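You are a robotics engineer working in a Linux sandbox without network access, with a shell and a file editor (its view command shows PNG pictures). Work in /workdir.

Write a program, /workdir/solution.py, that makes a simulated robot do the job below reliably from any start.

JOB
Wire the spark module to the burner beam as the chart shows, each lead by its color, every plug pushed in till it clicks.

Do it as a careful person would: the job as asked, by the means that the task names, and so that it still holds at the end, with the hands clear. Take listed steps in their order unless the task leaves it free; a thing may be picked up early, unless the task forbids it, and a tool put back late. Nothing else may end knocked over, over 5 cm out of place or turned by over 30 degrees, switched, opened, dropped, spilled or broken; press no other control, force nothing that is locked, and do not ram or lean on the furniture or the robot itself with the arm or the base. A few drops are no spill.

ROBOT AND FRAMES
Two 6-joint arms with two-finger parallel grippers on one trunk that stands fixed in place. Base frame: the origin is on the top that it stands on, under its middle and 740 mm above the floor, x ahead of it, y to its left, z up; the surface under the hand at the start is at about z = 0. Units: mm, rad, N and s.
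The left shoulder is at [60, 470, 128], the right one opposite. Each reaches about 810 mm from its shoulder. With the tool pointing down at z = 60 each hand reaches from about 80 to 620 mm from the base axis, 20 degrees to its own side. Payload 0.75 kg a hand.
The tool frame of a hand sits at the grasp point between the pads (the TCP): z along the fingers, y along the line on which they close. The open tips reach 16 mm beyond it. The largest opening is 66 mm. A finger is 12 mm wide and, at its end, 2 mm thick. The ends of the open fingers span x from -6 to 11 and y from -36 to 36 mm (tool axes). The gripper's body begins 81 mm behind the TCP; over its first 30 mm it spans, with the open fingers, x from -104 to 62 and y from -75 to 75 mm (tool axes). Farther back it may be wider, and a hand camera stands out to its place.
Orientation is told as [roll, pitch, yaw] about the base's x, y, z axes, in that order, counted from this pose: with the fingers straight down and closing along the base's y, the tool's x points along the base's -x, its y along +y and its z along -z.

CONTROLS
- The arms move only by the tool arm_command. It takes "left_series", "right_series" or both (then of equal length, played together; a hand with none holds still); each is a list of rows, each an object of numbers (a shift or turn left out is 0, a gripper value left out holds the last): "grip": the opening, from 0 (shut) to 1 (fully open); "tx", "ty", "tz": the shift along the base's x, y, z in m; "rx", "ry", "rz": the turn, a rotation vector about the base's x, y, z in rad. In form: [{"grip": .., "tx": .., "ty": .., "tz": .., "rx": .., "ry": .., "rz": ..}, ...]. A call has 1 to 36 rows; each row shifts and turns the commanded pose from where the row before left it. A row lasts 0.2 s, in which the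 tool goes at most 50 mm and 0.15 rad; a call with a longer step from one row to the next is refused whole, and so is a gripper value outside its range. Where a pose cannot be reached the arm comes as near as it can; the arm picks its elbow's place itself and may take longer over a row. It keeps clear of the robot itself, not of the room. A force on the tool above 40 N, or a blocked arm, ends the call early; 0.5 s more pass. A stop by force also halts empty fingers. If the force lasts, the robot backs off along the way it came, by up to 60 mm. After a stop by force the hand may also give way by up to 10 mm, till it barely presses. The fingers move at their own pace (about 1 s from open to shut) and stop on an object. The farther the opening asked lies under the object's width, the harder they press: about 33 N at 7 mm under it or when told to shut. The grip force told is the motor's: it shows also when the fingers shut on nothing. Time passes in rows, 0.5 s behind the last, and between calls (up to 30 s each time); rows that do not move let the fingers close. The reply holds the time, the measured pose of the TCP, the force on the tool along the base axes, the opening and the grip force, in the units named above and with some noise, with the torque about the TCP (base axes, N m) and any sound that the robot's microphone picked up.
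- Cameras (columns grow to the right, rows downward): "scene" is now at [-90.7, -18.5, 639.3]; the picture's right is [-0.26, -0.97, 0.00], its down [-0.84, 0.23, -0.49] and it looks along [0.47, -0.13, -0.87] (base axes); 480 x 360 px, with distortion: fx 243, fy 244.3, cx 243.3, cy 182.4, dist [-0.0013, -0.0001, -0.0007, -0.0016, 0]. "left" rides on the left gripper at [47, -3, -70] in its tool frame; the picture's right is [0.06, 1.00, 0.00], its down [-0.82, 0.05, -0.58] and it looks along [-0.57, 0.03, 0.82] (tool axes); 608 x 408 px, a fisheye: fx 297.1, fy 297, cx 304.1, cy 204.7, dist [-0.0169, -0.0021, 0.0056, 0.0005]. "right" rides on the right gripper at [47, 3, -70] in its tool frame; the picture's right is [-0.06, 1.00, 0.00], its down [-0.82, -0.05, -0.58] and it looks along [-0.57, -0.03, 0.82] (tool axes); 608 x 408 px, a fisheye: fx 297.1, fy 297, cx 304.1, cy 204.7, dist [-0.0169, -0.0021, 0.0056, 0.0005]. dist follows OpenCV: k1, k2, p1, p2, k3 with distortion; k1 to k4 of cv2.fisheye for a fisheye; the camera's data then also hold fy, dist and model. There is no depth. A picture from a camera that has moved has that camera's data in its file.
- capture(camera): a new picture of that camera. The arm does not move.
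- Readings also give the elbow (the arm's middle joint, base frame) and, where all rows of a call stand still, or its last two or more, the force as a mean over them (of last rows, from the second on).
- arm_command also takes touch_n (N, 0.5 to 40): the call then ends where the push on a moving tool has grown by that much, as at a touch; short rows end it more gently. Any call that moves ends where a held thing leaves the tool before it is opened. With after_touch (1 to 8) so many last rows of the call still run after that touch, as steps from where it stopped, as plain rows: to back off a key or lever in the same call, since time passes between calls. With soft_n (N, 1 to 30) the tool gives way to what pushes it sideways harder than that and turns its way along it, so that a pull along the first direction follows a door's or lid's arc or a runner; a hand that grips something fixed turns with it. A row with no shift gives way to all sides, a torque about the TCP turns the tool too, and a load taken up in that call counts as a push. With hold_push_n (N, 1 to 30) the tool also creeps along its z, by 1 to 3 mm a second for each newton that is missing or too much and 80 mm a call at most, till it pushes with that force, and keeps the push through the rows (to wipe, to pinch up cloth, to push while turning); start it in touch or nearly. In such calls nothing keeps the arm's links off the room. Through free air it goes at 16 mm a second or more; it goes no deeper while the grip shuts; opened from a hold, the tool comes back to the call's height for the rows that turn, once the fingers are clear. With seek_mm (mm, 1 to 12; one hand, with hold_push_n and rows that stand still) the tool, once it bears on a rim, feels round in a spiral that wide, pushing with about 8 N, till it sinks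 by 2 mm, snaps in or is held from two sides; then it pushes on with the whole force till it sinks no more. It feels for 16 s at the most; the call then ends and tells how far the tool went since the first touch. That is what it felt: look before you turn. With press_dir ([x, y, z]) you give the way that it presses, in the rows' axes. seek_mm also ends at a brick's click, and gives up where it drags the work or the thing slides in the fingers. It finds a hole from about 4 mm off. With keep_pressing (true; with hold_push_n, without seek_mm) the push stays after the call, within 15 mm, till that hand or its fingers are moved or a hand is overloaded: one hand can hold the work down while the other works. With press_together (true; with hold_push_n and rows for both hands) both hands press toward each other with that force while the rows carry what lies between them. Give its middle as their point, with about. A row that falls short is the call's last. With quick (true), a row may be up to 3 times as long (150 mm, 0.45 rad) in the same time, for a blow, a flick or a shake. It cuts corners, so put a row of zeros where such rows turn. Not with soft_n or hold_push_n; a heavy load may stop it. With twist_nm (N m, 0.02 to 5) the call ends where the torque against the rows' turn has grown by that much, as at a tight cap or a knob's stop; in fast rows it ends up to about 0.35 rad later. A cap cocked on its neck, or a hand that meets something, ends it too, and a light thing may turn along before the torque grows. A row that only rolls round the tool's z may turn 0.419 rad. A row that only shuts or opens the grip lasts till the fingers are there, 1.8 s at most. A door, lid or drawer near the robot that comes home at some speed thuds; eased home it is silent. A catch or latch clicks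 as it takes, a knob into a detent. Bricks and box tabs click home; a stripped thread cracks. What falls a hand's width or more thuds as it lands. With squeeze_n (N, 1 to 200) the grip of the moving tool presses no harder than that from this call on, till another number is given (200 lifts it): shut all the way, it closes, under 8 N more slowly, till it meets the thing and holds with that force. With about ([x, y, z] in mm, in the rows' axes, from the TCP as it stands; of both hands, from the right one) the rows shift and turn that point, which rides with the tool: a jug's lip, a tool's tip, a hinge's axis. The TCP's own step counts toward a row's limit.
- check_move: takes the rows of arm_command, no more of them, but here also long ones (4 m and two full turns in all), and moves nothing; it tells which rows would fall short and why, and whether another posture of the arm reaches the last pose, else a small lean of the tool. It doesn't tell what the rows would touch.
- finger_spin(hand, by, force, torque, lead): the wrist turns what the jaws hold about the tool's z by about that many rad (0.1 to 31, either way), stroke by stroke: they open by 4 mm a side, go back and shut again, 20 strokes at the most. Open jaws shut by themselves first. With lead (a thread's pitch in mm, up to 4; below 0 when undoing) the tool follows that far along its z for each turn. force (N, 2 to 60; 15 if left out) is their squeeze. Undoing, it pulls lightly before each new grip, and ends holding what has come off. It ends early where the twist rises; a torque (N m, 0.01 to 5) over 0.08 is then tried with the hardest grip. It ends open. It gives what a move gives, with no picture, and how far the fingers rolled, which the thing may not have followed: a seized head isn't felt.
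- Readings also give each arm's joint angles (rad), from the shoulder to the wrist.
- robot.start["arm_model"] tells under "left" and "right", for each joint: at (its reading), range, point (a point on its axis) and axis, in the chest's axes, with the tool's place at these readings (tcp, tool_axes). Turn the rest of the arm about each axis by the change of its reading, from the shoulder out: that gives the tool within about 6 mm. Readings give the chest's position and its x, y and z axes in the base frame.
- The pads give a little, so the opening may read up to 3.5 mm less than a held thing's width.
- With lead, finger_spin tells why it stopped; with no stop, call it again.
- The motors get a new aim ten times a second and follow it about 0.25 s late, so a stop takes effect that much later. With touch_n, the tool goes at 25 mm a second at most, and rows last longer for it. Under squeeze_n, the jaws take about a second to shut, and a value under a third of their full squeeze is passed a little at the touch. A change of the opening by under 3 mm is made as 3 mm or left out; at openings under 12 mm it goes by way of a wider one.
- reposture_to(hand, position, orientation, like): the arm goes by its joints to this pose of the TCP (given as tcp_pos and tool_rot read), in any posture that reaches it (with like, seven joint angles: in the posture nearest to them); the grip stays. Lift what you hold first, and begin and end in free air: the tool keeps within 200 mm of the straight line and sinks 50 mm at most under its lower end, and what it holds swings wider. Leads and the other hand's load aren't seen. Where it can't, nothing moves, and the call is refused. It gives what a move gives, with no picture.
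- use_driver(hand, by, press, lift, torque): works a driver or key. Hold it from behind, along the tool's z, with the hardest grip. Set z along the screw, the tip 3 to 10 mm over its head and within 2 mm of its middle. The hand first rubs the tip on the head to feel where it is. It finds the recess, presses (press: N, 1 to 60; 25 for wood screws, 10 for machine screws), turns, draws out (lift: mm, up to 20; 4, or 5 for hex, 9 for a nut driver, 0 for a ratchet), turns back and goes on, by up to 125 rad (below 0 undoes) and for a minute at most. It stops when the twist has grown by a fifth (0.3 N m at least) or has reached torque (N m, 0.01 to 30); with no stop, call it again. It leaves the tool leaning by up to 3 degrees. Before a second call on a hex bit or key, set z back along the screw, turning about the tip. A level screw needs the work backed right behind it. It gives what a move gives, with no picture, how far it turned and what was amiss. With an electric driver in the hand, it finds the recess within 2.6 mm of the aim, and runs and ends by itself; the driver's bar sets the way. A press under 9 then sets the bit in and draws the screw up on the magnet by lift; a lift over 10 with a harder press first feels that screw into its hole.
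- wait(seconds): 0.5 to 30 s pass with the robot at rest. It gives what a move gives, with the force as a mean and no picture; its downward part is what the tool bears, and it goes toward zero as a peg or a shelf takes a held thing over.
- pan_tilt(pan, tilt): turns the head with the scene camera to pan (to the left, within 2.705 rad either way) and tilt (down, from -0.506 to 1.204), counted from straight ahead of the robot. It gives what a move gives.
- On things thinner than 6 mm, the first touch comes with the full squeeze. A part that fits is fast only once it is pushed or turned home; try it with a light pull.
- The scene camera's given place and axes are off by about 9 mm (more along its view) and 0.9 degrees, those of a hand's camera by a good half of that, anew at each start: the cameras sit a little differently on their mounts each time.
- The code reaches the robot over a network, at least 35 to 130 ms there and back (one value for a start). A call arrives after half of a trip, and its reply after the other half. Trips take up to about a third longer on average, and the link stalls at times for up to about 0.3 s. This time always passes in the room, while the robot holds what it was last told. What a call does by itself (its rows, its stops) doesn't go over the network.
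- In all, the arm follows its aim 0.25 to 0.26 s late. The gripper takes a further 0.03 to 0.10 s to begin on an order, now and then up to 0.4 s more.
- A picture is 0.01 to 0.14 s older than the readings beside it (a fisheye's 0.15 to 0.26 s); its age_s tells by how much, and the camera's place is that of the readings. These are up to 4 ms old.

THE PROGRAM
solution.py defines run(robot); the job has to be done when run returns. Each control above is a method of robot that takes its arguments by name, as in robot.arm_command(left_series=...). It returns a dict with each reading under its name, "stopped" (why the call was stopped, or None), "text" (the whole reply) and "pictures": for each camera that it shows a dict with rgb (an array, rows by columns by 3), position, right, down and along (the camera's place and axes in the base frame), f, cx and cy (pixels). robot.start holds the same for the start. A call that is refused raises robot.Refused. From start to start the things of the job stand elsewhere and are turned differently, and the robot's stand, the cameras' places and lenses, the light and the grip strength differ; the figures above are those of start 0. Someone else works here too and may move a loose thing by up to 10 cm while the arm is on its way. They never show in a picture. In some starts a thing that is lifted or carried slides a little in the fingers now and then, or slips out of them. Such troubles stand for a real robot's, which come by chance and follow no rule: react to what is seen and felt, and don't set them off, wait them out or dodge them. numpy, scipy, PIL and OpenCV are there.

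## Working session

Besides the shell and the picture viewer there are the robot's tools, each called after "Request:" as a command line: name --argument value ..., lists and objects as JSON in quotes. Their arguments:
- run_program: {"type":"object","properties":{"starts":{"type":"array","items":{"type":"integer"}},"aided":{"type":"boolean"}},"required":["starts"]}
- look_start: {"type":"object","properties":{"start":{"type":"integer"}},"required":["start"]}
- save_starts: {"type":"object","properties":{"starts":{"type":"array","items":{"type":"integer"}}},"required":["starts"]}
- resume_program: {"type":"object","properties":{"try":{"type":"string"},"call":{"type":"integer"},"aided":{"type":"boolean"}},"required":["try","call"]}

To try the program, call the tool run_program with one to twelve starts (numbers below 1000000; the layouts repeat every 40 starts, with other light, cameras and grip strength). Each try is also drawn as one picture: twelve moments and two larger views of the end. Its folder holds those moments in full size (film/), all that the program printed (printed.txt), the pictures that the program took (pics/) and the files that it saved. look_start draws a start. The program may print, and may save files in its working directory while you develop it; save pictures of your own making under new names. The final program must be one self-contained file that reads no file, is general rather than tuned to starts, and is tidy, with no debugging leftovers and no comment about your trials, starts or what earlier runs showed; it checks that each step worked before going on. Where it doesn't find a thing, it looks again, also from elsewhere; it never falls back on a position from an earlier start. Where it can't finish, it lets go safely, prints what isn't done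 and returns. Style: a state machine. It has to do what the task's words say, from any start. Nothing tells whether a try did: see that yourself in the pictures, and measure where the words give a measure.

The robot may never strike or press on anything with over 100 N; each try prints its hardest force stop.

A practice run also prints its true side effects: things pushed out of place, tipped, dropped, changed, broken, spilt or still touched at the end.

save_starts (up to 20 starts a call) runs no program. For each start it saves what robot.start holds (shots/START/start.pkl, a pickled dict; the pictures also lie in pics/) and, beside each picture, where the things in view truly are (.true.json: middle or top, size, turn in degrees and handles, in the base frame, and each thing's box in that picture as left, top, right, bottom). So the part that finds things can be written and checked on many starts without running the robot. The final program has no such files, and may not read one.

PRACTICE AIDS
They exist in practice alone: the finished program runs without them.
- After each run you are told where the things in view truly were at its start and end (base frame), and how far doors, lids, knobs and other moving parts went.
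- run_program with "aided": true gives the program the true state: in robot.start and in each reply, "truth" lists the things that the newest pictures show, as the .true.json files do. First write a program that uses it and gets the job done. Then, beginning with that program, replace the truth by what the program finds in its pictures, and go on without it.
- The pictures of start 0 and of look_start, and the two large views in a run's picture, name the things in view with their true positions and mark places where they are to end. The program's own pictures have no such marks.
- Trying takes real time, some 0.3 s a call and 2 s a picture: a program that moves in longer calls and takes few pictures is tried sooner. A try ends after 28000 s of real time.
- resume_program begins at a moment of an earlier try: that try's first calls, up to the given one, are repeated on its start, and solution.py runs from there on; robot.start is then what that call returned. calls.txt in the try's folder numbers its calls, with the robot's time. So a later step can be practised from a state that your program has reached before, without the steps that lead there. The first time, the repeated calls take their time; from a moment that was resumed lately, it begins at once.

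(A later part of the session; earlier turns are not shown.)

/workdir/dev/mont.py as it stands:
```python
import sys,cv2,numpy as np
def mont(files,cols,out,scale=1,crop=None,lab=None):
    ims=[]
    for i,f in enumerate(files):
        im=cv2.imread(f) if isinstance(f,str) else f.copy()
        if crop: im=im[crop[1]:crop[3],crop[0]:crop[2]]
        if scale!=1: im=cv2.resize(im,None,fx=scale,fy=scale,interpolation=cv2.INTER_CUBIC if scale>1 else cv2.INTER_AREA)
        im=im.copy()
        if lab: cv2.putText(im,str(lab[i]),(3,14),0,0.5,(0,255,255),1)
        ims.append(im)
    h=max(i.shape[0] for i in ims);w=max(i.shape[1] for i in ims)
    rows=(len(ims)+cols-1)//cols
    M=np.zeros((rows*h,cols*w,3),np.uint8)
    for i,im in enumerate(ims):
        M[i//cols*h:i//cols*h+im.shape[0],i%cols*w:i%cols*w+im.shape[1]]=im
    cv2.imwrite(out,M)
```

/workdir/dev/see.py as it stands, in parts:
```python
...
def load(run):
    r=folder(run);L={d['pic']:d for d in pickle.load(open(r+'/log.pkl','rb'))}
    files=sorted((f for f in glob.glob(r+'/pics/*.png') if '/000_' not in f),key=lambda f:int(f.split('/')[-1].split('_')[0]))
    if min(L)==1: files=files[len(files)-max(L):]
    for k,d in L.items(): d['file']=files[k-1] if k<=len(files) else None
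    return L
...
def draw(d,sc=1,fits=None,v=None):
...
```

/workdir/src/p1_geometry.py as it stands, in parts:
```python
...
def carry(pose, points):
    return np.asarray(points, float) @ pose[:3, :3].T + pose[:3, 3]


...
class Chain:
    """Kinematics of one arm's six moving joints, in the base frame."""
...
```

```bash
cd /workdir; cat src/p4_arm.py; cat dev/debug.py dev/resume.py dev/x2.py dev/build.sh dev/brief.sh
```

```text
# ---------------------------------------------------------------- one arm

class Trouble(Exception):
    """A step has not worked."""


class Lag:
    """Learns how far an arm's joints stay behind their commands.

    Its state holds, for each joint, the friction, the sag under the arm's weight and a rest that fades as
    the arm moves on. The first six rows of its covariance tell how well the commanded pose is known.
    """

    FRICTION = np.array([2.8, 15.5, 8, 2.8, 4, 2.6]) * 1e-3
    SAG = np.array([0, 46, 16, 20, 30, 0]) * 1e-6
    SCATTER = np.array([1.2, 1.5, 2, 2.5, 2.5, 2.5]) * 1e-3
    AIM, REST = np.array([6, 6, 6, 0.015, 0.015, 0.015]), np.full(6, 3.5e-3)

    def __init__(self, chain):
        self.chain = chain
        self.way = np.zeros(6)
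        self.state = np.r_[self.FRICTION, self.SAG, np.zeros(6)]
        self.first = np.diag(np.r_[self.AIM, 5e-4 + 0.15 * self.FRICTION, 2e-7 + 0.25 * self.SAG, self.REST]) ** 2
        self.cover = self.first.copy()

    def slopes(self, angles):
        return np.hstack([np.diag(self.way), np.diag(self.chain.jacobian(angles)[1][2]), np.eye(6)])

    def command(self, before, angles):
        """What to command so that the joints, coming from before, come to rest at these angles."""
        self.way = np.where(np.abs(angles - before) > 0.0005, np.sign(angles - before), self.way)
        return angles + self.slopes(angles) @ self.state

    def after_stop(self, angles):
        """The pose that the arm must be aimed at when a stop has left it standing at these angles."""
        self.way = np.zeros(6)
        self.cover[:6, :6] += np.diag(self.AIM) ** 2
        return self.chain.pose(self.command(angles, angles))

    def learn(self, command, start, end):
        """Take in how a move has ended; returns the pose that it must truly have been aimed at.

        An end far from the expected one counts for little, since the hand may have touched something.
        """
        keep = np.r_[np.ones(18), np.full(6, np.exp(-np.linalg.norm(end - start) - 0.03))]
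        self.state *= keep[6:]
        self.cover = self.cover * np.outer(keep, keep) + (1.002 - keep ** 2) * self.first
        pose, jacobian = self.chain.jacobian(end)
        surprise = command - end - self.slopes(end) @ self.state
        telling = (np.abs(end - start) > 0.002) | (surprise * self.way > 0)
        slopes = np.hstack([inv(jacobian) @ block_diag(np.eye(3), pose[:3, :3]), self.slopes(end)])[telling]
        trust = inv(slopes @ self.cover @ slopes.T + np.diag(self.SCATTER[telling] ** 2))
        oddness = max(surprise[telling] @ trust @ surprise[telling] / 20, 1)
        gain = self.cover @ slopes.T @ trust / oddness ** 2
        change = gain @ np.clip(surprise[telling], -0.03, 0.03)
        self.state += change[6:]
        self.cover -= gain @ slopes @ self.cover
        self.cover = (self.cover + self.cover.T) / 2 + 0.03 * min(oddness - 1, 3) * self.first
        return shifted(self.chain.pose(command), -change[:3]) @ frame(axes=turn(-change[3:6]))


class Arm:
    """Moves one hand to true poses in the work frame, making up for the joints' friction and sag."""

    STIFFNESS = np.array([170, 250, 350, 100, 160, 30]) * 1e3
    HULL = np.array([[x, y, -81] for x in (-104, -20, 62) for y in (-75, 0, 75)]
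                    + [[x, y, -110] for x in (-104, 62) for y in (-75, 75)]
                    + [[65, y, -60] for y in (-20, 20)]
                    + [[x, side * y, z] for side in (1, -1)
                       for z, y, *xs in ((16, 14, -3, 7), (0, 20, -6, 11), (-15, 25, -8, 15), (-30, 30, -11, 17),
                                         (-36, 37, -12, 20), (-42, 53, -14, 24), (-50, 75, -20, 26)) for x in xs])

    def __init__(self, robot, side):
        self.robot, self.side, self.sign = robot, side, SIDES[side]
        self.chain = Chain(robot.start, side)
        self.locator = Locator(self.chain, 480 * AHEAD)
        self.read(robot.start)
        self.aim = self.chain.pose(self.angles)
        self.lag = Lag(self.chain)

    @property
    def pose(self):
        return self.locator.tool(self.angles)

    def station(self, x, out, z, pitch=0.0):
        """A hand pose that is given from the robot's base, out mm to this arm's own side."""
        return inv(self.locator.parts()[1]) @ frame([x, out * self.sign, z], hand_axes(pitch=pitch))

    def read(self, reply):
        def reading(name):
            return np.array(reply[f'{self.side}_{name}'], float)

        pose = frame(reading('tcp_pos'), Rotation.from_euler('xyz', reading('tool_rot')).as_matrix() @ FINGERS_DOWN)
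        self.angles = self.chain.solve(pose, reading('joint angles')[self.chain.moving])[0]
        self.opening, self.squeeze = float(reading('grip_width')), float(reading('gripper_force'))
        self.force = reading('force')
        self.clicked = any(sound in str(reply.get('heard')) for sound in ('snap', 'click'))

    def strain(self, angles):
        """Nil for an easy posture; over 1 near full stretch, a straight wrist or a joint's limit."""
        room = np.minimum(angles - self.chain.limits[:, 0], self.chain.limits[:, 1] - angles).min()
        return max((1.05 - angles[2]) / 0.55, (0.7 - angles[4]) / 0.45, (0.35 - room) / 0.25, 0)

    def collides(self, pose, seated):
        x, y, z = carry(pose, self.HULL).T
        top = np.where(np.abs(y) < 25, BUTTON[2] + 10, MODULE_HEIGHT + 4)
        module = (x > -1.5) & (np.abs(y) < MODULE_HALF_WIDTH + 4) & (z < top)
        beam = (x > MODULE_DEPTH - 3) & (np.abs(y) < BEAM_HALF_WIDTH + 25) & (z < BEAM_HEIGHT + 10)
        plugs = [(x > socket.place[0] - 55) & (np.hypot(y - socket.place[1], z - SOCKET_HEIGHT) < 11)
                 for socket in seated]
        in_base = carry(self.locator.parts()[1] @ pose, np.vstack([self.HULL, [[0, 0, -200]]]))
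        return ((module | beam | (x > 150) | (z < -4)).any() or np.any(plugs)
                or np.linalg.norm(in_base[:, :2], axis=1).min() < 85
                or np.linalg.norm(in_base[:, :2] - self.chain.points[0, :2], axis=1).min() < 130)

    def effort(self, poses, seated=(), stretch=FULL_STRETCH):
        """The worst strain over the poses; infinite if one is out of reach or would collide."""
        worst = 0.0
        for pose in poses:
            in_base = self.locator.parts()[1] @ pose
            if np.linalg.norm(self.chain.stretch(in_base)) > stretch or self.collides(pose, seated):
                return np.inf
            swing = np.arctan2(*(in_base[:2, 3] - self.chain.points[0, :2])[::-1])
            twist = wrap(np.arctan2(-in_base[0, 1], in_base[1, 1]) - swing)
            sense = self.chain.axes[0, 2]
            angles, miss = self.locator.solve(pose, np.array([sense * swing, 0.7, 1.3, 0, 1.1, -sense * twist]))
            worst = max(worst, self.strain(angles))
            if miss > 0.5 or worst > 1:
                return np.inf
        return worst

    def route(self, goals, pace):
        """Joint angles along straight lines through the goals, with a rest at each."""
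        path, angles, pose = [], self.angles, self.pose
        for goal in goals:
            shift, rotation = difference(pose, goal)
            count = int(max(np.linalg.norm(shift) / pace, np.linalg.norm(rotation) / 0.12)) + 1
            for share in np.arange(1, count + 1) / count:
                between = frame(pose[:3, 3] + share * shift, turn(share * rotation) @ pose[:3, :3])
                angles, miss = self.locator.solve(between, angles)
                if miss > 3:
                    raise Trouble(f'the {self.side} arm cannot reach there')
                path.append(angles)
            path.append(angles)
            pose = goal
        return path

    def send(self, rows):
        before = self.angles
        for first in range(0, len(rows), 36):
            reply = self.robot.arm_command(**{f'{self.side}_series': rows[first:first + 36]})
            self.read(reply)
            if reply['stopped']:
                self.aim = self.lag.after_stop(self.angles)
                raise Trouble(f"the {self.side} arm was stopped: {reply['stopped']}")
        self.locator.travel(400 * np.linalg.norm(self.angles - before))

    def move(self, *goals, pace=42.0, opening=None, push=None):
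        """Go through the goals; with push, end by pressing along the work frame's x with that force."""
        start, rows = self.angles, []
        path = self.route(goals, pace)
        befores, loads = [start] + path, np.zeros(len(path))
        jacobian, forward = self.chain.jacobian(path[-1])[1], np.r_[self.locator.parts()[1][:3, 0], 0, 0, 0]
        if push is not None:
            path += [path[-1]] * 2
            befores = np.array(path) - (path[-1] - start + np.linalg.solve(jacobian, 5 * forward))
            loads = np.r_[loads[1:], 0.5, 1, 1] * push
        lever = jacobian.T @ forward / self.STIFFNESS
        for before, angles, load in zip(befores, path, loads):
            command = self.lag.command(before, angles) + load * lever
            aim = self.chain.pose(command)
            shift, rotation = difference(self.aim, aim)
            count = int(max(np.linalg.norm(shift) / 49, np.linalg.norm(rotation) / 0.145)) + 1
            steps = np.r_[shift / 1000, rotation] / count
            rows += [dict(zip(('tx', 'ty', 'tz', 'rx', 'ry', 'rz'), steps.tolist())) for _ in range(count)]
            self.aim = aim
        if opening is not None:
            rows[0]['grip'] = opening / FULL_OPENING
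        self.send(rows)
        if push is None:
            self.aim = self.lag.learn(command, start, self.angles)

    def fly(self, goal, opening=None):
        """Go to the goal by a way that stays above the plugs and off the beam."""
        def clear(pose, front, floor):
            x, y, z = pose[:3, 3]
            return frame([min(x, front), y, max(z, floor)], pose[:3, :3])

        stops = [self.pose]
        for stop in (clear(self.pose, np.inf, 55), clear(self.pose, -65, 80), clear(goal, -65, 80)):
            if min(distance(stop, stops[-1]), distance(stop, goal)) > 10:
                stops.append(stop)
        self.move(*stops[1:], goal, opening=opening)

    def grip(self, opening):
        self.send([{'grip': min(opening / FULL_OPENING, 1.0)}, {'tx': 0.0}, {'tx': 0.0}])

    def picture(self):
        return View(self.robot.capture(camera=self.side)['pictures'][self.side])

    def look(self, seated=(), held=None):
        """A picture with its pose corrected by the sockets in view, and with the fingers masked."""
        view = self.picture()
        view.mount, view.opening = self.locator.mount, self.opening
        view.pose = self.pose @ view.mount
        hide_fingers(view, self.opening + 3.2 * (held is not None))
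        past_fingers = view.open.copy()
        for plug in [home(socket) for socket in seated] + ([] if held is None else [self.pose @ held]):
            view.open[plug_patch(view, plug, 0.8)] = 0
        view.marks = self.locator.register(view, self.angles, seated)
        view.open, view.seated = past_fingers, [home(socket) for socket in seated]
        return view


def home(socket):
    """The pose of a plug that is pushed all the way into a socket."""
    return frame(socket.place - BARREL_HALF * AHEAD)


def grasp_pose(pitch, along, depth, flipped=False):
    """The tool's pose in a plug's or cable's frame: pads at x = along, fingertips depth under the axis."""
    height = 16.3 * np.cos(pitch) + 7.3 * np.sin(pitch) - depth
    ahead = (height - 2.3 * np.sin(pitch)) * np.tan(pitch) - 2.3 * np.cos(pitch)
    return (frame(along * AHEAD, turn(UP * np.pi * flipped))
            @ frame([-ahead, 0, height], hand_axes(pitch=pitch)))


# ================================================================ development wrapper
import pickle as _pk, time as _tm, traceback as _tb
np.set_printoptions(precision=1, suppress=True, linewidth=220)
_LOG = []; _SNAP = {}; _G = {'n': 0, 'pic': 0, 'truth': None, 'job': None, 't0': _tm.time(), 'sim': 0}
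_OUT = open('trace.txt', 'w')
def _p(*a):
    print(*a, file=_OUT, flush=True)
class _Robot:
    def __init__(s, r): s.r = r; s.start = r.start; s.Refused = r.Refused
    def __getattr__(s, k):
        f = getattr(s.r, k)
        def g(**kw):
            rep = f(**kw); _G['n'] += 1; _G['rep'] = rep
            _G['sim'] = rep.get('time_s', _G['sim'])
            if rep.get('pictures'):
                _G['pic'] += 1; _G['truth'] = rep.get('truth')
                _G['raw'] = {c: {a: b for a, b in p.items() if a != 'rgb'} for c, p in rep['pictures'].items()}
            if rep.get('heard'): _p('     HEARD', rep['heard'])
            if rep.get('stopped'): _p('     STOPPED', rep['stopped'])
            return rep
        return g
def _pose(T): return f"{T[:3,3]} y{np.degrees(yaw_of(T)):.1f} r{np.degrees(np.arcsin(T[2,0])):.1f}"
def _truth(colour):
    return ' '.join(f"T{t['centre']} y{t['yaw']+90:.0f} r{t['tilt']-90:.0f}" for t in (_G['truth'] or []) if t['name'] == colour + ' plug')
def _wrap(owner, name, after):
    f = getattr(owner, name) if not isinstance(owner, dict) else owner[name]
    def g(*a, **k):
        r = f(*a, **k); after(r, *a, **k); return r
    if isinstance(owner, dict): owner[name] = g
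    else: setattr(owner, name, g)
def _moved(r, arm, *goals, **k):
    s, w = difference(goals[-1], arm.pose)
    _p(f"   #{_G['n']} {arm.side[0]} mv {goals[-1][:3,3]} err {s} rot {np.degrees(w)} F {arm.force} w {arm.opening} {k.get('push') or ''} st {arm.strain(arm.angles):.2f}")
_MOV = []
_move0 = Arm.move
def _move(arm, *goals, **k):
    d = dict(side=arm.side, start=arm.angles, way0=arm.lag.way.copy(), aim0=arm.aim, path=arm.route(goals, k.get('pace', 42.0)), k=k, state=_G.get('state'), work=arm.locator.parts()[1], w=arm.opening)
    _move0(arm, *goals, **k)
    d.update(n=_G['n'], end=arm.angles, way=arm.lag.way.copy(), aim=arm.aim, force=arm.force, torque=_G['rep'][arm.side + '_wrist_torque']); _MOV.append(d); _moved(None, arm, *goals, **k)
Arm.move = _move
_wrap(Arm, 'grip', lambda r, arm, o: _p(f"   #{_G['n']} grip {o} -> {arm.opening} sq {arm.squeeze}"))
_look0 = Arm.look
def _look(arm, seated=(), held=None):
    b = arm.pose; t = _tm.process_time(); pre = (arm.locator.state.copy(), arm.locator.cover.copy()); v = _look0(arm, seated, held)
    _p(f"   #{_G['n']} pic{_G['pic']} {arm.side[0]} marks {len(v.marks)} jump {difference(b, arm.pose)[0]} cpu {_tm.process_time()-t:.1f}")
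    _LOG.append(dict(n=_G['n'], pic=_G['pic'], side=arm.side, raw=_G['raw'][arm.side], pose=v.pose, mount=v.mount, opening=v.opening, marks=v.marks, seated=[tuple(s) for s in seated],
                     held=held, truth=_G['truth'], angles=arm.angles, pre=pre, work=arm.locator.parts()[1], fits=[], state=_G.get('state'), colour=_G['job'].colour))
    return v
Arm.look = _look
def _refit(r, view, colour, expected, *a):
    _LOG[-1]['fits'].append((colour, expected, r, a))
    _p('     refit', colour, 'NONE' if r is None else _pose(r) + f" d {(inv(expected) @ r)[:3,3]}", _truth(colour))
_wrap(globals(), 'refit_plug', _refit)
def _found(r, view, colour):
    for q, T in r: _LOG[-1]['fits'].append((colour, None, T, q))
    if _G.get('state') != 'calibrate': _p('     found', colour, [f"{q:.2f} " + _pose(T) for q, T in r], _truth(colour))
_wrap(globals(), 'find_plugs', _found)
_wrap(globals(), 'fit_mount', lambda r, *a: _p('     mount', r[0][:3, 3], '%.2f' % r[1]))
_wrap(globals(), 'read_chart', lambda r, v: _p('     chart', r and {c: (a.label, b.label) for c, (a, b) in r.items()}))
_wrap(Job, 'check_hold', lambda r, j: _p('     pin', j.pin_offset() if j.errand.socket else '', 'held', j.held[:3, 3], 'vs first', *[x * k for x, k in zip(difference(j.first_hold, j.held), (1, 57.3))]))
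_wrap(Job, 'protrusion', lambda r, j, s, c: _p('     gap', c, s[:2], '%.1f' % r))
_wrap(globals(), 'lying_across', lambda r, v, c, p, course: (_p('     across', c, r, 'steps', len(course)), _LOG[-1].setdefault('courses', []).append(course)))
_wrap(globals(), 'refit_cable', lambda r, v, c, s: _p('     cable', c, 'NONE' if r is None else _pose(r) + f" d {(inv(s) @ r)[:3,3]}"))
def _state(name):
    f = getattr(Job, name)
    def g(job):
        _G['state'] = name
        _p(f"{name.upper()} {job.colour} #{_G['n']} sim {_G['sim']:.0f} real {_tm.time()-_G['t0']:.0f}")
        if name in ('choose', 'uncover', 'inspect'):
            _SNAP[_G['n'], name] = _pk.dumps(dict(n=_G['n'], arms=[{k: v for k, v in vars(a).items() if k not in ('robot', 'locator', 'chain', 'lag')} | {'lagv': {k: v for k, v in vars(a.lag).items() if k != 'chain'}} | {'loc': {k: v for k, v in vars(a.locator).items() if k != 'chain'}} for a in job.arms],
                          arm=job.arm.side, chart={c: [tuple(s) for s in p] for c, p in job.chart.items()}, seated=[tuple(s) for s in job.seated], sightings=job.sightings, under=job.under, colour=job.colour, plug=job.plug, state=name))
        try: r = f(job)
        except Trouble as e: _p('  TROUBLE', e); raise
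        if name == 'plan' and r == State.REACH:
            e = job.errand; _p('   errand', e.grip.arm.side, e.grip.pitch, e.grip.flipped, _pose(e.plug), '->', e.socket and e.socket[:2], _pose(e.target), 'roll %.2f' % e.target[2, 1])
        if name == 'survey' and r == State.SHIFT:
            h = job.haul; g = h.pinch.grip; _p('   errand haul', job.colour, g.arm.side, g.pitch, g.flipped, h.pinch.step, _pose(h.pinch.spot), '->', _pose(h.target))
        if name == 'calibrate':
            for c, s in job.sightings.items(): _p('   ', c, [_pose(T) for T in s])
            for a in job.arms: _p('   ', a.side, np.degrees(a.locator.state[:6]), a.locator.state[6:9], np.degrees(a.locator.state[9]))
        return r
    setattr(Job, name, g)
for _s in State: _state(_s.name.lower())
_LIMIT = None
def run(robot):
    job = _G['job'] = Job(_Robot(robot))
    try: job.run()
    except Exception: _tb.print_exc(); _p(_tb.format_exc())
    finally:
        _pk.dump(_LOG, open('log.pkl', 'wb')); _pk.dump(_SNAP, open('snaps.pkl', 'wb')); _pk.dump((_MOV, {k: v for k, v in robot.start.items() if k != 'pictures'}), open('moves.pkl', 'wb'))
        print('calls', _G['n'], 'pics', _G['pic'], 'sim', _G['sim'], 'real %.0f' % (_tm.time() - _G['t0']), ' '.join(f"{getattr(k, 'name', getattr(k, 'label', k))}:{v}" for k, v in job.attempts.items() if type(k) is not tuple and getattr(k, 'name', '') in ('', 'SHIFT', 'UNCOVER', 'RECOVER', 'RESEAT', 'LAY_DOWN', 'PUSH')))


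# ================================================================ resume from a snapshot
def _restore(robot, folder, n, name='choose'):
    st = _pk.load(open(folder + '/moves.pkl', 'rb'))[1]
    S = _pk.loads(_pk.load(open(folder + '/snaps.pkl', 'rb'))[n, name])
    r = _Robot(robot); r.start = dict(st, pictures={}); _G['n'] = n
    job = _G['job'] = Job(r)
    for a, d in zip(job.arms, S['arms']):
        vars(a.lag).update(d.pop('lagv')); vars(a.locator).update(d.pop('loc')); vars(a).update(d)
    job.arm = job.arms[S['arm'] == 'right']
    job.chart = {c: tuple(Socket(*s) for s in p) for c, p in S['chart'].items()}
    job.seated = {Socket(*s) for s in S['seated']}; job.clicked = set(job.seated)
    job.sightings, job.colour, job.plug = S['sightings'], S['colour'], S['plug']
    return job
def _finish():
    _pk.dump(_LOG, open('log.pkl', 'wb')); _pk.dump(_SNAP, open('snaps.pkl', 'wb'))

def run(robot):
    job = _restore(robot, '/workdir/runs/016_start8', 148)
    _read = Job.find_beam
    Job.find_beam = lambda job: State.CHOOSE
    try: job.run()
    except Exception: _p(_tb.format_exc())
    _finish()
#!/bin/bash
# build.sh [extra dev files]: the library goes to dev/lib.py, the program to solution.py
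cd /workdir; cat src/p?_*.py > dev/lib.py
if [ $# -gt 0 ]; then if [ "$1" = final ]; then cp dev/lib.py solution.py; else cat dev/lib.py "$@" > solution.py; fi; fi
#!/bin/bash
# brief.sh RUN: errands and troubles
d=$(ls -d /workdir/runs/$(printf %03d ${1%%_*})_start${1##*_}); awk '/pic[0-9]+/{match($0,/pic[0-9]+/);p=substr($0,RSTART,RLENGTH)} /^CHOOSE|^INSPECT/{c=$3} /errand/{print c, p, $0} /TROUBLE|STOPPED|^UNCOVER|Traceback|Error/{print "      ", p, substr($0,1,110)} /HEARD/{print "      ",p,$0}' $d/trace.txt | sed 's/  */ /g; s/ r0.0//g' | cut -c1-170
```

```bash
cd /workdir; dev/brief.sh 18_8 | head -70; cat dev/see.py; python3 dev/see.py 18_8 2,6,25,35,36,56 3 0.9
```

```text
#148 pic3 errand haul blue left 0.55 0 37 [-215.3 156.8 2. ] y-108.4 -> [-150. -7.8 6.5] y-22.9
#166 pic7 errand right 0.5 False [-142.7 -20.7 5.5] y-18.7 r-0.0 -> ('beam', '3') [ 19.2 -185. 32. ] y0.0 roll 0.00
 pic14 HEARD snap
#198 pic16 errand left 0.5 False [-142.4 21.7 3.4] y62.2 r-0.0 -> ('module', 'D') [-12.8 -34. 32. ] y0.0 roll 0.00
 pic22 HEARD snap
#228 pic28 errand haul yellow right 0.55 1 37 [-345.6 -257.4 2. ] y-86.1 -> [-230. 50.8 6.5] y-22.9
 pic29 STOPPED stopped in row 1 (right hand): the force on the tool passed its limit at 40 N (the readings are f
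 pic29 TROUBLE the right arm was stopped: stopped in row 1 (right hand): the force on the tool passed its limit at 
#242 pic32 errand haul yellow right 0.55 1 37 [-344.9 -257.5 2. ] y-86.5 -> [-230. 50.7 6.5] y-22.9
#259 pic36 errand left 0.5 False [-218.1 59.3 4.5] y-30.2 -> ('beam', '2') [ 19.2 165. 32. ] y0.0 roll 0.00
 pic42 HEARD snap
#288 pic44 errand left 0.5 False [-233.5 32.4 8.1] y-90.2 r-0.0 -> ('module', 'A') [-12.8 68. 32. ] y0.0 roll 0.00
 pic51 HEARD snap
#315 pic55 errand haul green left 0.2 0 37 [-195.5 115.7 2. ] y-66.3 -> [-110. 12.3 6.5] y22.9
 pic56 TROUBLE the fingers have not closed on the green cable alone
#331 pic59 errand haul green left 0.2 0 37 [-183.9 108.8 2. ] y-59.6 -> [-250. 152.3 6.5] y0.0
 pic60 TROUBLE the fingers have not closed on the green cable alone
#347 pic63 errand haul green left 0.2 0 39 [-186.2 118.9 2. ] y-65.6 -> [-110. 12.3 6.5] y22.9
 pic64 TROUBLE the fingers have not closed on the green cable alone
#363 pic67 errand haul green left 0.2 0 37 [-182.8 111.9 2. ] y-60.9 -> [-110. 32.3 6.5] y22.9
 pic68 TROUBLE the fingers have not closed on the green cable alone
 pic70 UNCOVER green #383 sim 898 real 786
 pic75 UNCOVER green #400 sim 927 real 825
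#413 pic81 errand left 0.5 False [-63.2 123.5 4.9] y15.5 r-0.0 -> None [-170. -27.6 6.5] y0.0 roll 0.00
#430 pic87 errand right 0.3 False [-160.9 -37.7 5.8] y-49.7 r-0.0 -> ('beam', 'GND') [ 19.2 -120. 32. ] y0.0 roll 0.00
 pic93 HEARD snap
 pic95 UNCOVER green #463 sim 1048 real 978
#476 pic99 errand left 0.5 False [-43.2 190. 2.9] y54.0 -> ('module', 'GND') [-12.8 -68. 32. ] y0.0 roll -0.25
 pic105 HEARD snap
"""see.py RUN pics(comma or a-b) [cols] [scale] [crop]: the pictures of a run with the fits drawn in"""
from lib import *
import sys,pickle,glob
from mont import mont
np.set_printoptions(precision=1,suppress=True,linewidth=200)
def folder(run):
    a=str(run).split('_');return sorted(glob.glob(f'/workdir/runs/{int(a[0]):03d}_'+(f'start{a[1]}' if len(a)>1 else '*')))[0]
def load(run):
    r=folder(run);L={d['pic']:d for d in pickle.load(open(r+'/log.pkl','rb'))}
    files=sorted((f for f in glob.glob(r+'/pics/*.png') if '/000_' not in f),key=lambda f:int(f.split('/')[-1].split('_')[0]))
    if min(L)==1: files=files[len(files)-max(L):]
    for k,d in L.items(): d['file']=files[k-1] if k<=len(files) else None
    return L
def view(d):
    v=View(dict(d['raw'],rgb=cv2.imread(d['file'])[...,::-1]));v.pose,v.mount,v.opening,v.marks=d['pose'],d['mount'],d['opening'],d['marks']
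    hide_fingers(v,v.opening+3.2*(d['held'] is not None));v.seated=[home(Socket(*s)) for s in d['seated']];return v
def draw(d,sc=1,fits=None,v=None):
    v=v or view(d);im=cv2.resize(v.rgb[...,::-1].astype(np.uint8),None,fx=sc,fy=sc,interpolation=cv2.INTER_CUBIC)
    def P(p): return tuple(np.round((np.asarray(p)+.5)*sc-.5).astype(int))
    for p in v.marks.values(): cv2.circle(im,P(p),2,(0,255,0),-1)
    for c,e,r,a in (d['fits'] if fits is None else fits):
        T=r if r is not None else e;px,_,sh=plug_contour(v,T)
        for p,s in zip(px,sh): cv2.circle(im,P(p),1,((255,255,0) if r is not None else (255,0,255)) if s else (90,90,90),-1)
    for course in d.get('courses',[]):
        for T in course: cv2.circle(im,P(v.project(T[:3,3])),1,(255,0,255),-1)
    return im
if __name__=='__main__':
    L=load(sys.argv[1]);ks=[]
    for p in sys.argv[2].split(','): ks+=list(range(int(p.split('-')[0]),int(p.split('-')[-1])+1))
    ks=[k for k in ks if k in L]
    cols=int(sys.argv[3]) if len(sys.argv)>3 else 3;sc=float(sys.argv[4]) if len(sys.argv)>4 else 0.85
    crop=[int(int(x)*sc) for x in sys.argv[5].split(',')] if len(sys.argv)>5 else None
    mont([draw(L[k],sc) for k in ks],cols,'/workdir/v/a.png',crop=crop,lab=[f"{k} {L[k]['state']}" for k in ks])
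```

View /workdir/v/a.png

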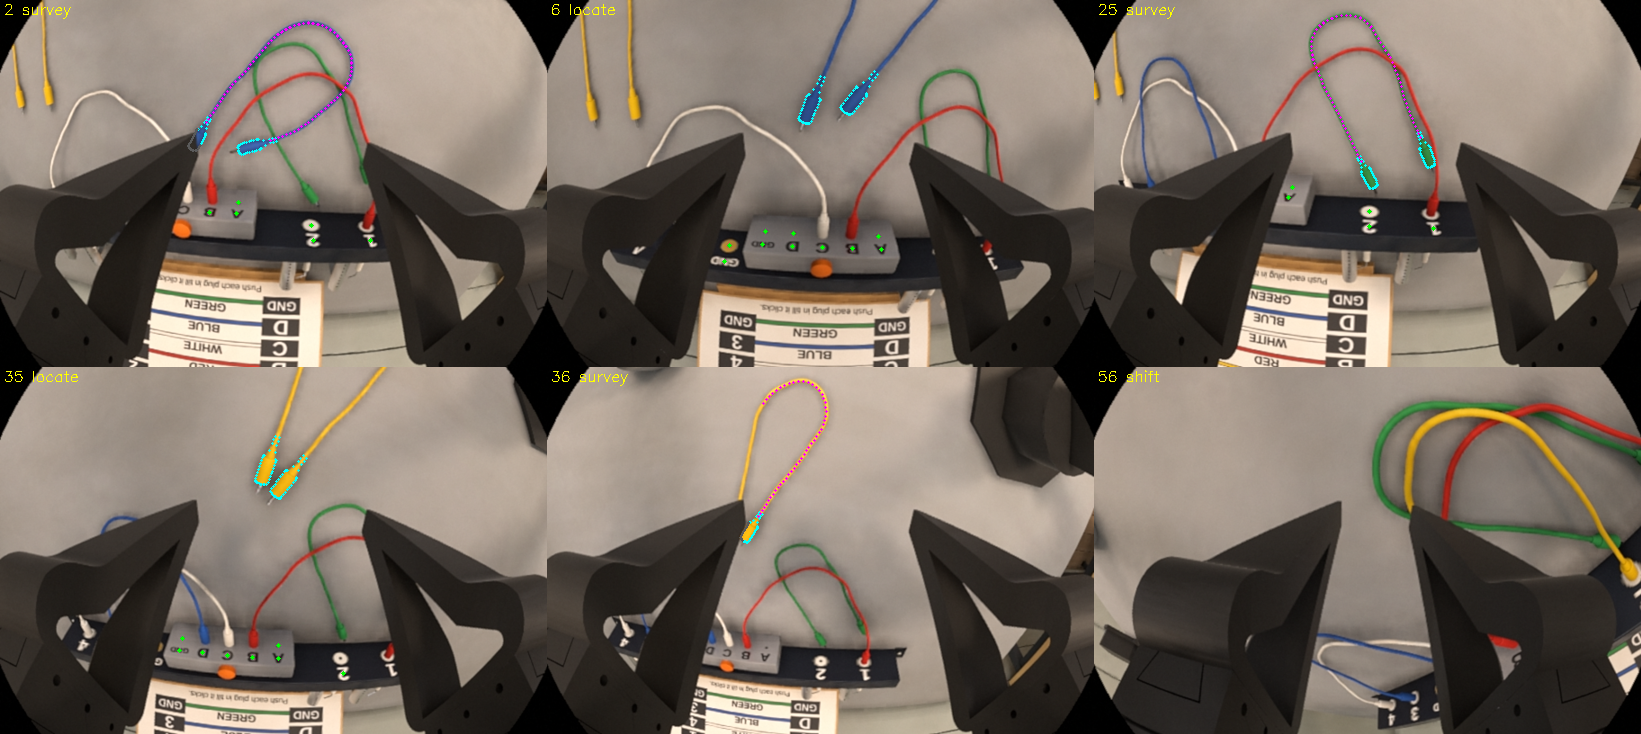

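```bash
cd /workdir; d=runs/018_start8; grep -n "SHIFT" $d/trace.txt; awk '/^SHIFT/{p=1} /^CHOOSE/{p=0} p' $d/trace.txt | cut -c1-150 | head -120
```

```text
18:SHIFT blue #155 sim 290 real 75
170:SHIFT yellow #235 sim 487 real 337
196:SHIFT yellow #248 sim 541 real 393
333:SHIFT green #321 sim 709 real 566
362:SHIFT green #337 sim 749 real 618
391:SHIFT green #353 sim 802 real 680
421:SHIFT green #369 sim 854 real 743
SHIFT blue #155 sim 290 real 75
   #156 l mv [-213.3  162.7   61.5] err [-2.   0.4  0.6] rot [ 0.   0.4 -0.1] F [ 1.  -1.6  5.2] w 26.0  st 0.00
   #157 pic4 l marks 0 jump [0. 0. 0.] cpu 0.1
     cable blue [-215.5  156.9    2. ] y-115.2 r0.0 d [-0.  -0.2  0. ]
   #158 grip 26.0 -> 26.0 sq 0.1
   #159 l mv [-212.8  162.5   16.5] err [0.5 0.1 0.6] rot [ 0.1 -0.2  0.1] F [-12.1   9.2  10.7] w 24.8  st 0.00
   #160 grip 0 -> 2.5 sq 24.8
   #161 pic5 l marks 0 jump [0. 0. 0.] cpu 0.1
     cable blue [-212.6  155.5    2. ] y-115.4 r0.0 d [-0.   3.1  0. ]
   #162 l mv [-213.3  162.7  268.5] err [-0.1  0.1  0.8] rot [-0.3 -0.5 -0.5] F [-0.5 -0.3 -7.1] w 2.5  st 0.00
   #164 l mv [-329.6   68.1   18.5] err [-0.4  0.3 -1. ] rot [ 0.3 -0.1  0.2] F [ 2.  -1.4  5.1] w 2.5  st 0.95
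   #165 grip 24.0 -> 24.5 sq 0.1
   #166 l mv [-330.4   69.1   80. ] err [-0.9 -2.   1.4] rot [-0.4  0.2 -0.2] F [-0.2 -0.1 -8. ] w 24.5  st 0.51
SHIFT yellow #235 sim 487 real 337
   #236 r mv [-345.2 -263.6   61.5] err [ 1.3 -1.2  1.4] rot [-0.  -0.2 -0.5] F [ 1.6 -0.1  4.6] w 26.0  st 0.46
   #237 pic29 r marks 0 jump [0. 0. 0.] cpu 0.1
     cable yellow [-348.5 -257.6    2. ] y-81.3 r0.0 d [ 0.  -2.9  0. ]
   #238 grip 26.0 -> 26.0 sq 0.0
   #239 r mv [-347.6 -263.8   16.5] err [-0.8  0.8  2.7] rot [ 0.5 -0.1  0.1] F [ -5.2 -17.2  23.5] w 24.5  st 0.69
     STOPPED stopped in row 1 (right hand): the force on the tool passed its limit at 40 N (the readings are from after the stop); the commanded pose 
  TROUBLE the right arm was stopped: stopped in row 1 (right hand): the force on the tool passed its limit at 40 N (the readings are from after the st
RECOVER yellow #240 sim 522 real 350
   #241 grip 24.0 -> 23.8 sq 0.1
   #242 r mv [-347.5 -263.    80. ] err [-1.7 -1.4 -0.1] rot [0.1 0.2 0.1] F [-0.1  1.7 -8.3] w 23.8  st 0.19
SHIFT yellow #248 sim 541 real 393
   #249 r mv [-344.5 -263.7   61.5] err [-1.2  1.2 -0.3] rot [0.1 0.3 0.2] F [0.  0.7 4.4] w 26.5  st 0.47
   #250 pic33 r marks 0 jump [0. 0. 0.] cpu 0.1
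     cable yellow [-348.3 -257.7    2. ] y-81.3 r0.0 d [ 0.  -3.5  0. ]
   #251 grip 26.0 -> 26.5 sq 0.0
   #252 r mv [-347.4 -263.8   16.5] err [1.2 1.8 2.9] rot [ 0.1 -0.1  0. ] F [-2.7 -8.7 16.2] w 25.5  st 0.68
   #253 grip 0 -> 2.8 sq 24.9
   #254 pic34 r marks 0 jump [0. 0. 0.] cpu 0.1
     cable yellow [-344.6 -257.1    2. ] y-74.6 r0.0 d [-0.   3.7  0. ]
   #255 r mv [-344.5 -263.7  268.5] err [-0.5 -1.  -3.8] rot [-0.3 -0.1  0.3] F [-1.5 -5.4 -6.2] w 2.5  st 0.00
   #257 r mv [-409.6  126.6   18.5] err [1.1 1.  6. ] rot [ 0.5 -0.1 -0.3] F [  1.1 -17.7   1. ] w 2.5  st 0.02
   #258 grip 24.0 -> 23.5 sq 0.1
   #259 r mv [-409.3  128.5   80. ] err [-0.2 -0.8 -9.5] rot [-0.7  0.2  0. ] F [ 0.9 -1.  -6.1] w 23.5  st 0.17
SHIFT green #321 sim 709 real 566
   #322 l mv [-195.7  116.2   61.2] err [-0.4 -0.3  1.1] rot [-0.   0.1  0.2] F [ 0.8 -2.5  5.6] w 26.5  st 0.00
   #323 pic56 l marks 0 jump [0. 0. 0.] cpu 0.1
     cable green [-195.6  115.7    2. ] y-67.6 r0.0 d [-0.  -0.2  0. ]
   #324 grip 26.0 -> 26.5 sq 0.1
   #325 l mv [-195.9  116.1   16.2] err [0.8 1.7 3.3] rot [-0.3 -0.3  0.4] F [-2.6  1.5 16.1] w 26.0  st 0.10
   #326 grip 0 -> 0.0 sq 19.2
   #327 grip 26.0 -> 25.2 sq 0.0
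   #328 l mv [-195.9  116.1   13.7] err [-1.9 -2.6  5.5] rot [-0.7 -0.3 -0.4] F [-13.   12.7  16.4] w 25.0  st 0.11
   #329 grip 0 -> 0.0 sq 22.0
  TROUBLE the fingers have not closed on the green cable alone
RECOVER green #329 sim 731 real 582
   #330 grip 24.0 -> 22.8 sq 0.1
   #331 l mv [-195.5  111.    80. ] err [ 0.1  0.6 -1. ] rot [-0.1 -0.2 -0.2] F [-0.2  0.1 -7. ] w 24.0  st 0.00
SHIFT green #337 sim 749 real 618
   #338 l mv [-184.1  109.3   61.2] err [-1.2  2.7  1.2] rot [-0.3  0.1 -0. ] F [ 0.2 -0.1  4.3] w 25.5  st 0.00
   #339 pic60 l marks 0 jump [0. 0. 0.] cpu 0.5
     cable green [-183.7  108.9    2. ] y-63.3 r0.0 d [0.  0.2 0. ]
   #340 grip 26.0 -> 25.5 sq 0.1
   #341 l mv [-183.9  109.4   16.2] err [ 0.3 -0.3  0.7] rot [ 0.1 -0.1  0.3] F [-1.3  0.2 16.5] w 25.2  st 0.06
   #342 grip 0 -> 5.2 sq 25.1
   #343 grip 26.0 -> 25.2 sq 0.0
   #344 l mv [-183.9  109.4   13.7] err [-2.6 -1.9  3.2] rot [-0.   0.3  0.1] F [-6.9  3.2 21.4] w 25.2  st 0.06
   #345 grip 0 -> 5.5 sq 25.5
  TROUBLE the fingers have not closed on the green cable alone
RECOVER green #345 sim 785 real 647
   #346 grip 24.0 -> 23.5 sq 0.2
   #347 l mv [-185.3  107.9   80. ] err [ 2.   0.6 -0.4] rot [ 0.1 -0.1 -0.1] F [-0.2 -0.3 -7.4] w 24.5  st 0.00
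SHIFT green #353 sim 802 real 680
   #354 l mv [-186.4  119.4   61.2] err [-0.8 -0.7 -1.1] rot [ 0.3  0.2 -0.1] F [ 1.4 -1.7  6. ] w 26.0  st 0.00
   #355 pic64 l marks 0 jump [0. 0. 0.] cpu 0.1
     cable green [-185.4  119.2    2. ] y-68.4 r0.0 d [0.  0.8 0. ]
   #356 grip 26.0 -> 26.0 sq 0.1
   #357 l mv [-185.6  119.7   16.2] err [ 0.8 -0.1  0.9] rot [-0.2  0.   0.2] F [ 0.  -0.9 13. ] w 25.8  st 0.08
   #358 grip 0 -> 5.5 sq 25.0
   #359 grip 26.0 -> 24.8 sq 0.1
   #360 l mv [-185.6  119.7   13.7] err [-3.6 -1.4  3.3] rot [-0.2  0.4  0.3] F [-7.   1.7 23.8] w 24.5  st 0.07
   #361 grip 0 -> 5.5 sq 25.2
  TROUBLE the fingers have not closed on the green cable alone
RECOVER green #361 sim 836 real 709
   #362 grip 24.0 -> 22.5 sq 0.0
   #363 l mv [-178.6  122.3   80. ] err [ 2.4 -0.1  0.3] rot [ 0.1 -0.4  0. ] F [ 0.2 -0.3 -5.1] w 23.5  st 0.00
SHIFT green #369 sim 854 real 743
   #370 l mv [-183.1  112.3   61.2] err [ 0.4  0.1 -0. ] rot [-0.3 -0.   0.2] F [1.2 0.  4.6] w 26.0  st 0.00
   #371 pic68 l marks 1 jump [ 0.  -0.   0.4] cpu 0.5
     cable green [-182.5  112.1    2. ] y-63.6 r0.0 d [0.  0.4 0. ]
   #372 grip 26.0 -> 26.0 sq 0.1
   #373 l mv [-182.7  112.5   16.2] err [ 0.1 -0.8  1.1] rot [ 0.2 -0.1  0.3] F [-1.   0.2 13.2] w 26.0  st 0.05
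   #374 grip 0 -> 5.2 sq 25.4
   #375 grip 26.0 -> 25.2 sq 0.0
   #376 l mv [-182.7  112.5   13.7] err [-2.2 -2.1  3.3] rot [-0.1  0.1  0.1] F [-5.4  0.8 21.6] w 25.0  st 0.06
   #377 grip 0 -> 5.2 sq 24.4
  TROUBLE the fingers have not closed on the green cable alone
RECOVER green #377 sim 888 real 773
   #378 grip 24.0 -> 23.0 sq 0.1
   #379 l mv [-183.8  111.1   80. ] err [ 1.9  0.9 -0.8] rot [0.1 0.1 0.1] F [-0.2  0.8 -7.4] w 24.2  st 0.00
```

```bash
cd /workdir; python3 dev/see.py 18_8 55,59,60,63,64,68 3 0.9
```

```text
(no output)
```

View /workdir/v/a.png

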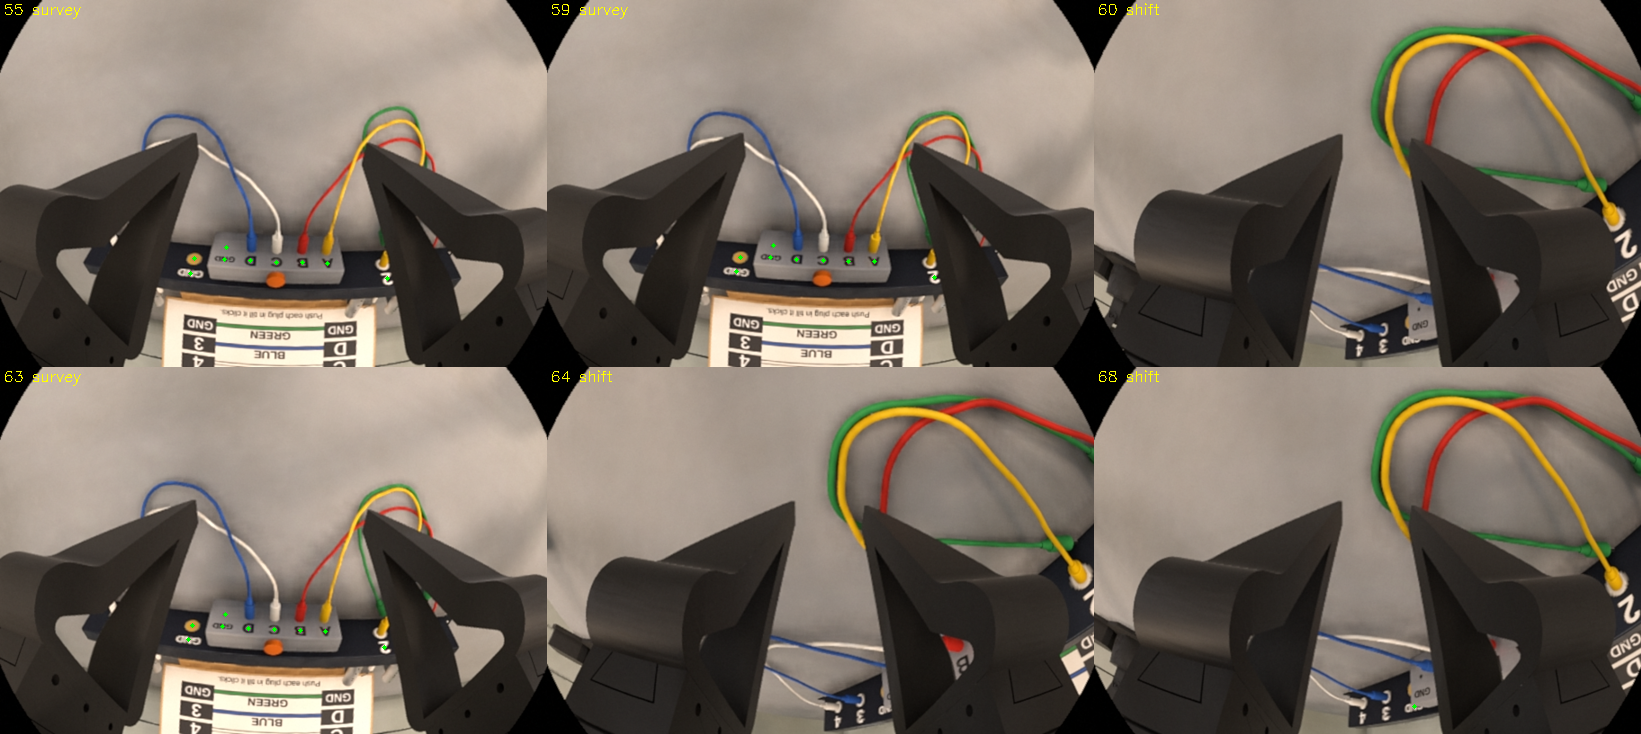

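```bash
cd /workdir; ls runs/018_start8 runs/018_start8/film; sed -n 255,260p runs/018_start8/calls.txt | cut -c1-400; cd dev; python3 - <<'E'
from see import *
L=load('18_8')
d=L[35];W=d['work'];print(W)
print(carry(W,[-409.6,126.6,18.5]))
st=pickle.load(open('/workdir/runs/016_start8/moves.pkl','rb'))[1]
c=Chain(st,'right');print(c.points,c.axes,c.limits)
im=[draw(L[k],1.3,fits=[]) for k in (36,27)]
mont(im,2,'/workdir/v/a.png')
E
```

```text
runs/018_start8:
calls.txt
film
film.png
log.pkl
pics
printed.txt
snaps.pkl
solution.py
trace.txt

runs/018_start8/film:
00_271s.png
01_325s.png
02_386s.png
03_429s.png
04_479s.png
05_572s.png
06_673s.png
07_749s.png
08_836s.png
09_932s.png
10_1089s.png
11_1168s.png
255 582.2 s arm_command
256 590.4 s arm_command
257 593.8 s arm_command
258 595.2 s arm_command
259 596.8 s arm_command
260 601.0 s arm_command
[[  1.    0.    0.  472.8]
 [ -0.    1.    0.   36.6]
 [  0.    0.    1.    1.1]
 [  0.    0.    0.    1. ]]
[ 66.2 172.7  19.6]
[[  59.8 -470.2   79.9]
 [  59.8 -470.2  127.9]
 [ 175.3 -312.8  363.4]
 [ 289.4 -157.2  416. ]
 [ 346.5  -79.4  442.3]
 [ 345.5  -80.6  337.6]] [[ 0.   0.   1. ]
 [-0.8  0.6  0. ]
 [-0.8  0.6  0. ]
 [ 0.6  0.8  0.3]
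 [-0.8  0.6  0. ]
 [-0.  -0.  -1. ]] [[-3.1  3.1]
 [-1.8  1.2]
 [ 0.   3.1]
 [-3.1  3.1]
 [-1.8  2.2]
 [-3.1  3.1]]
```

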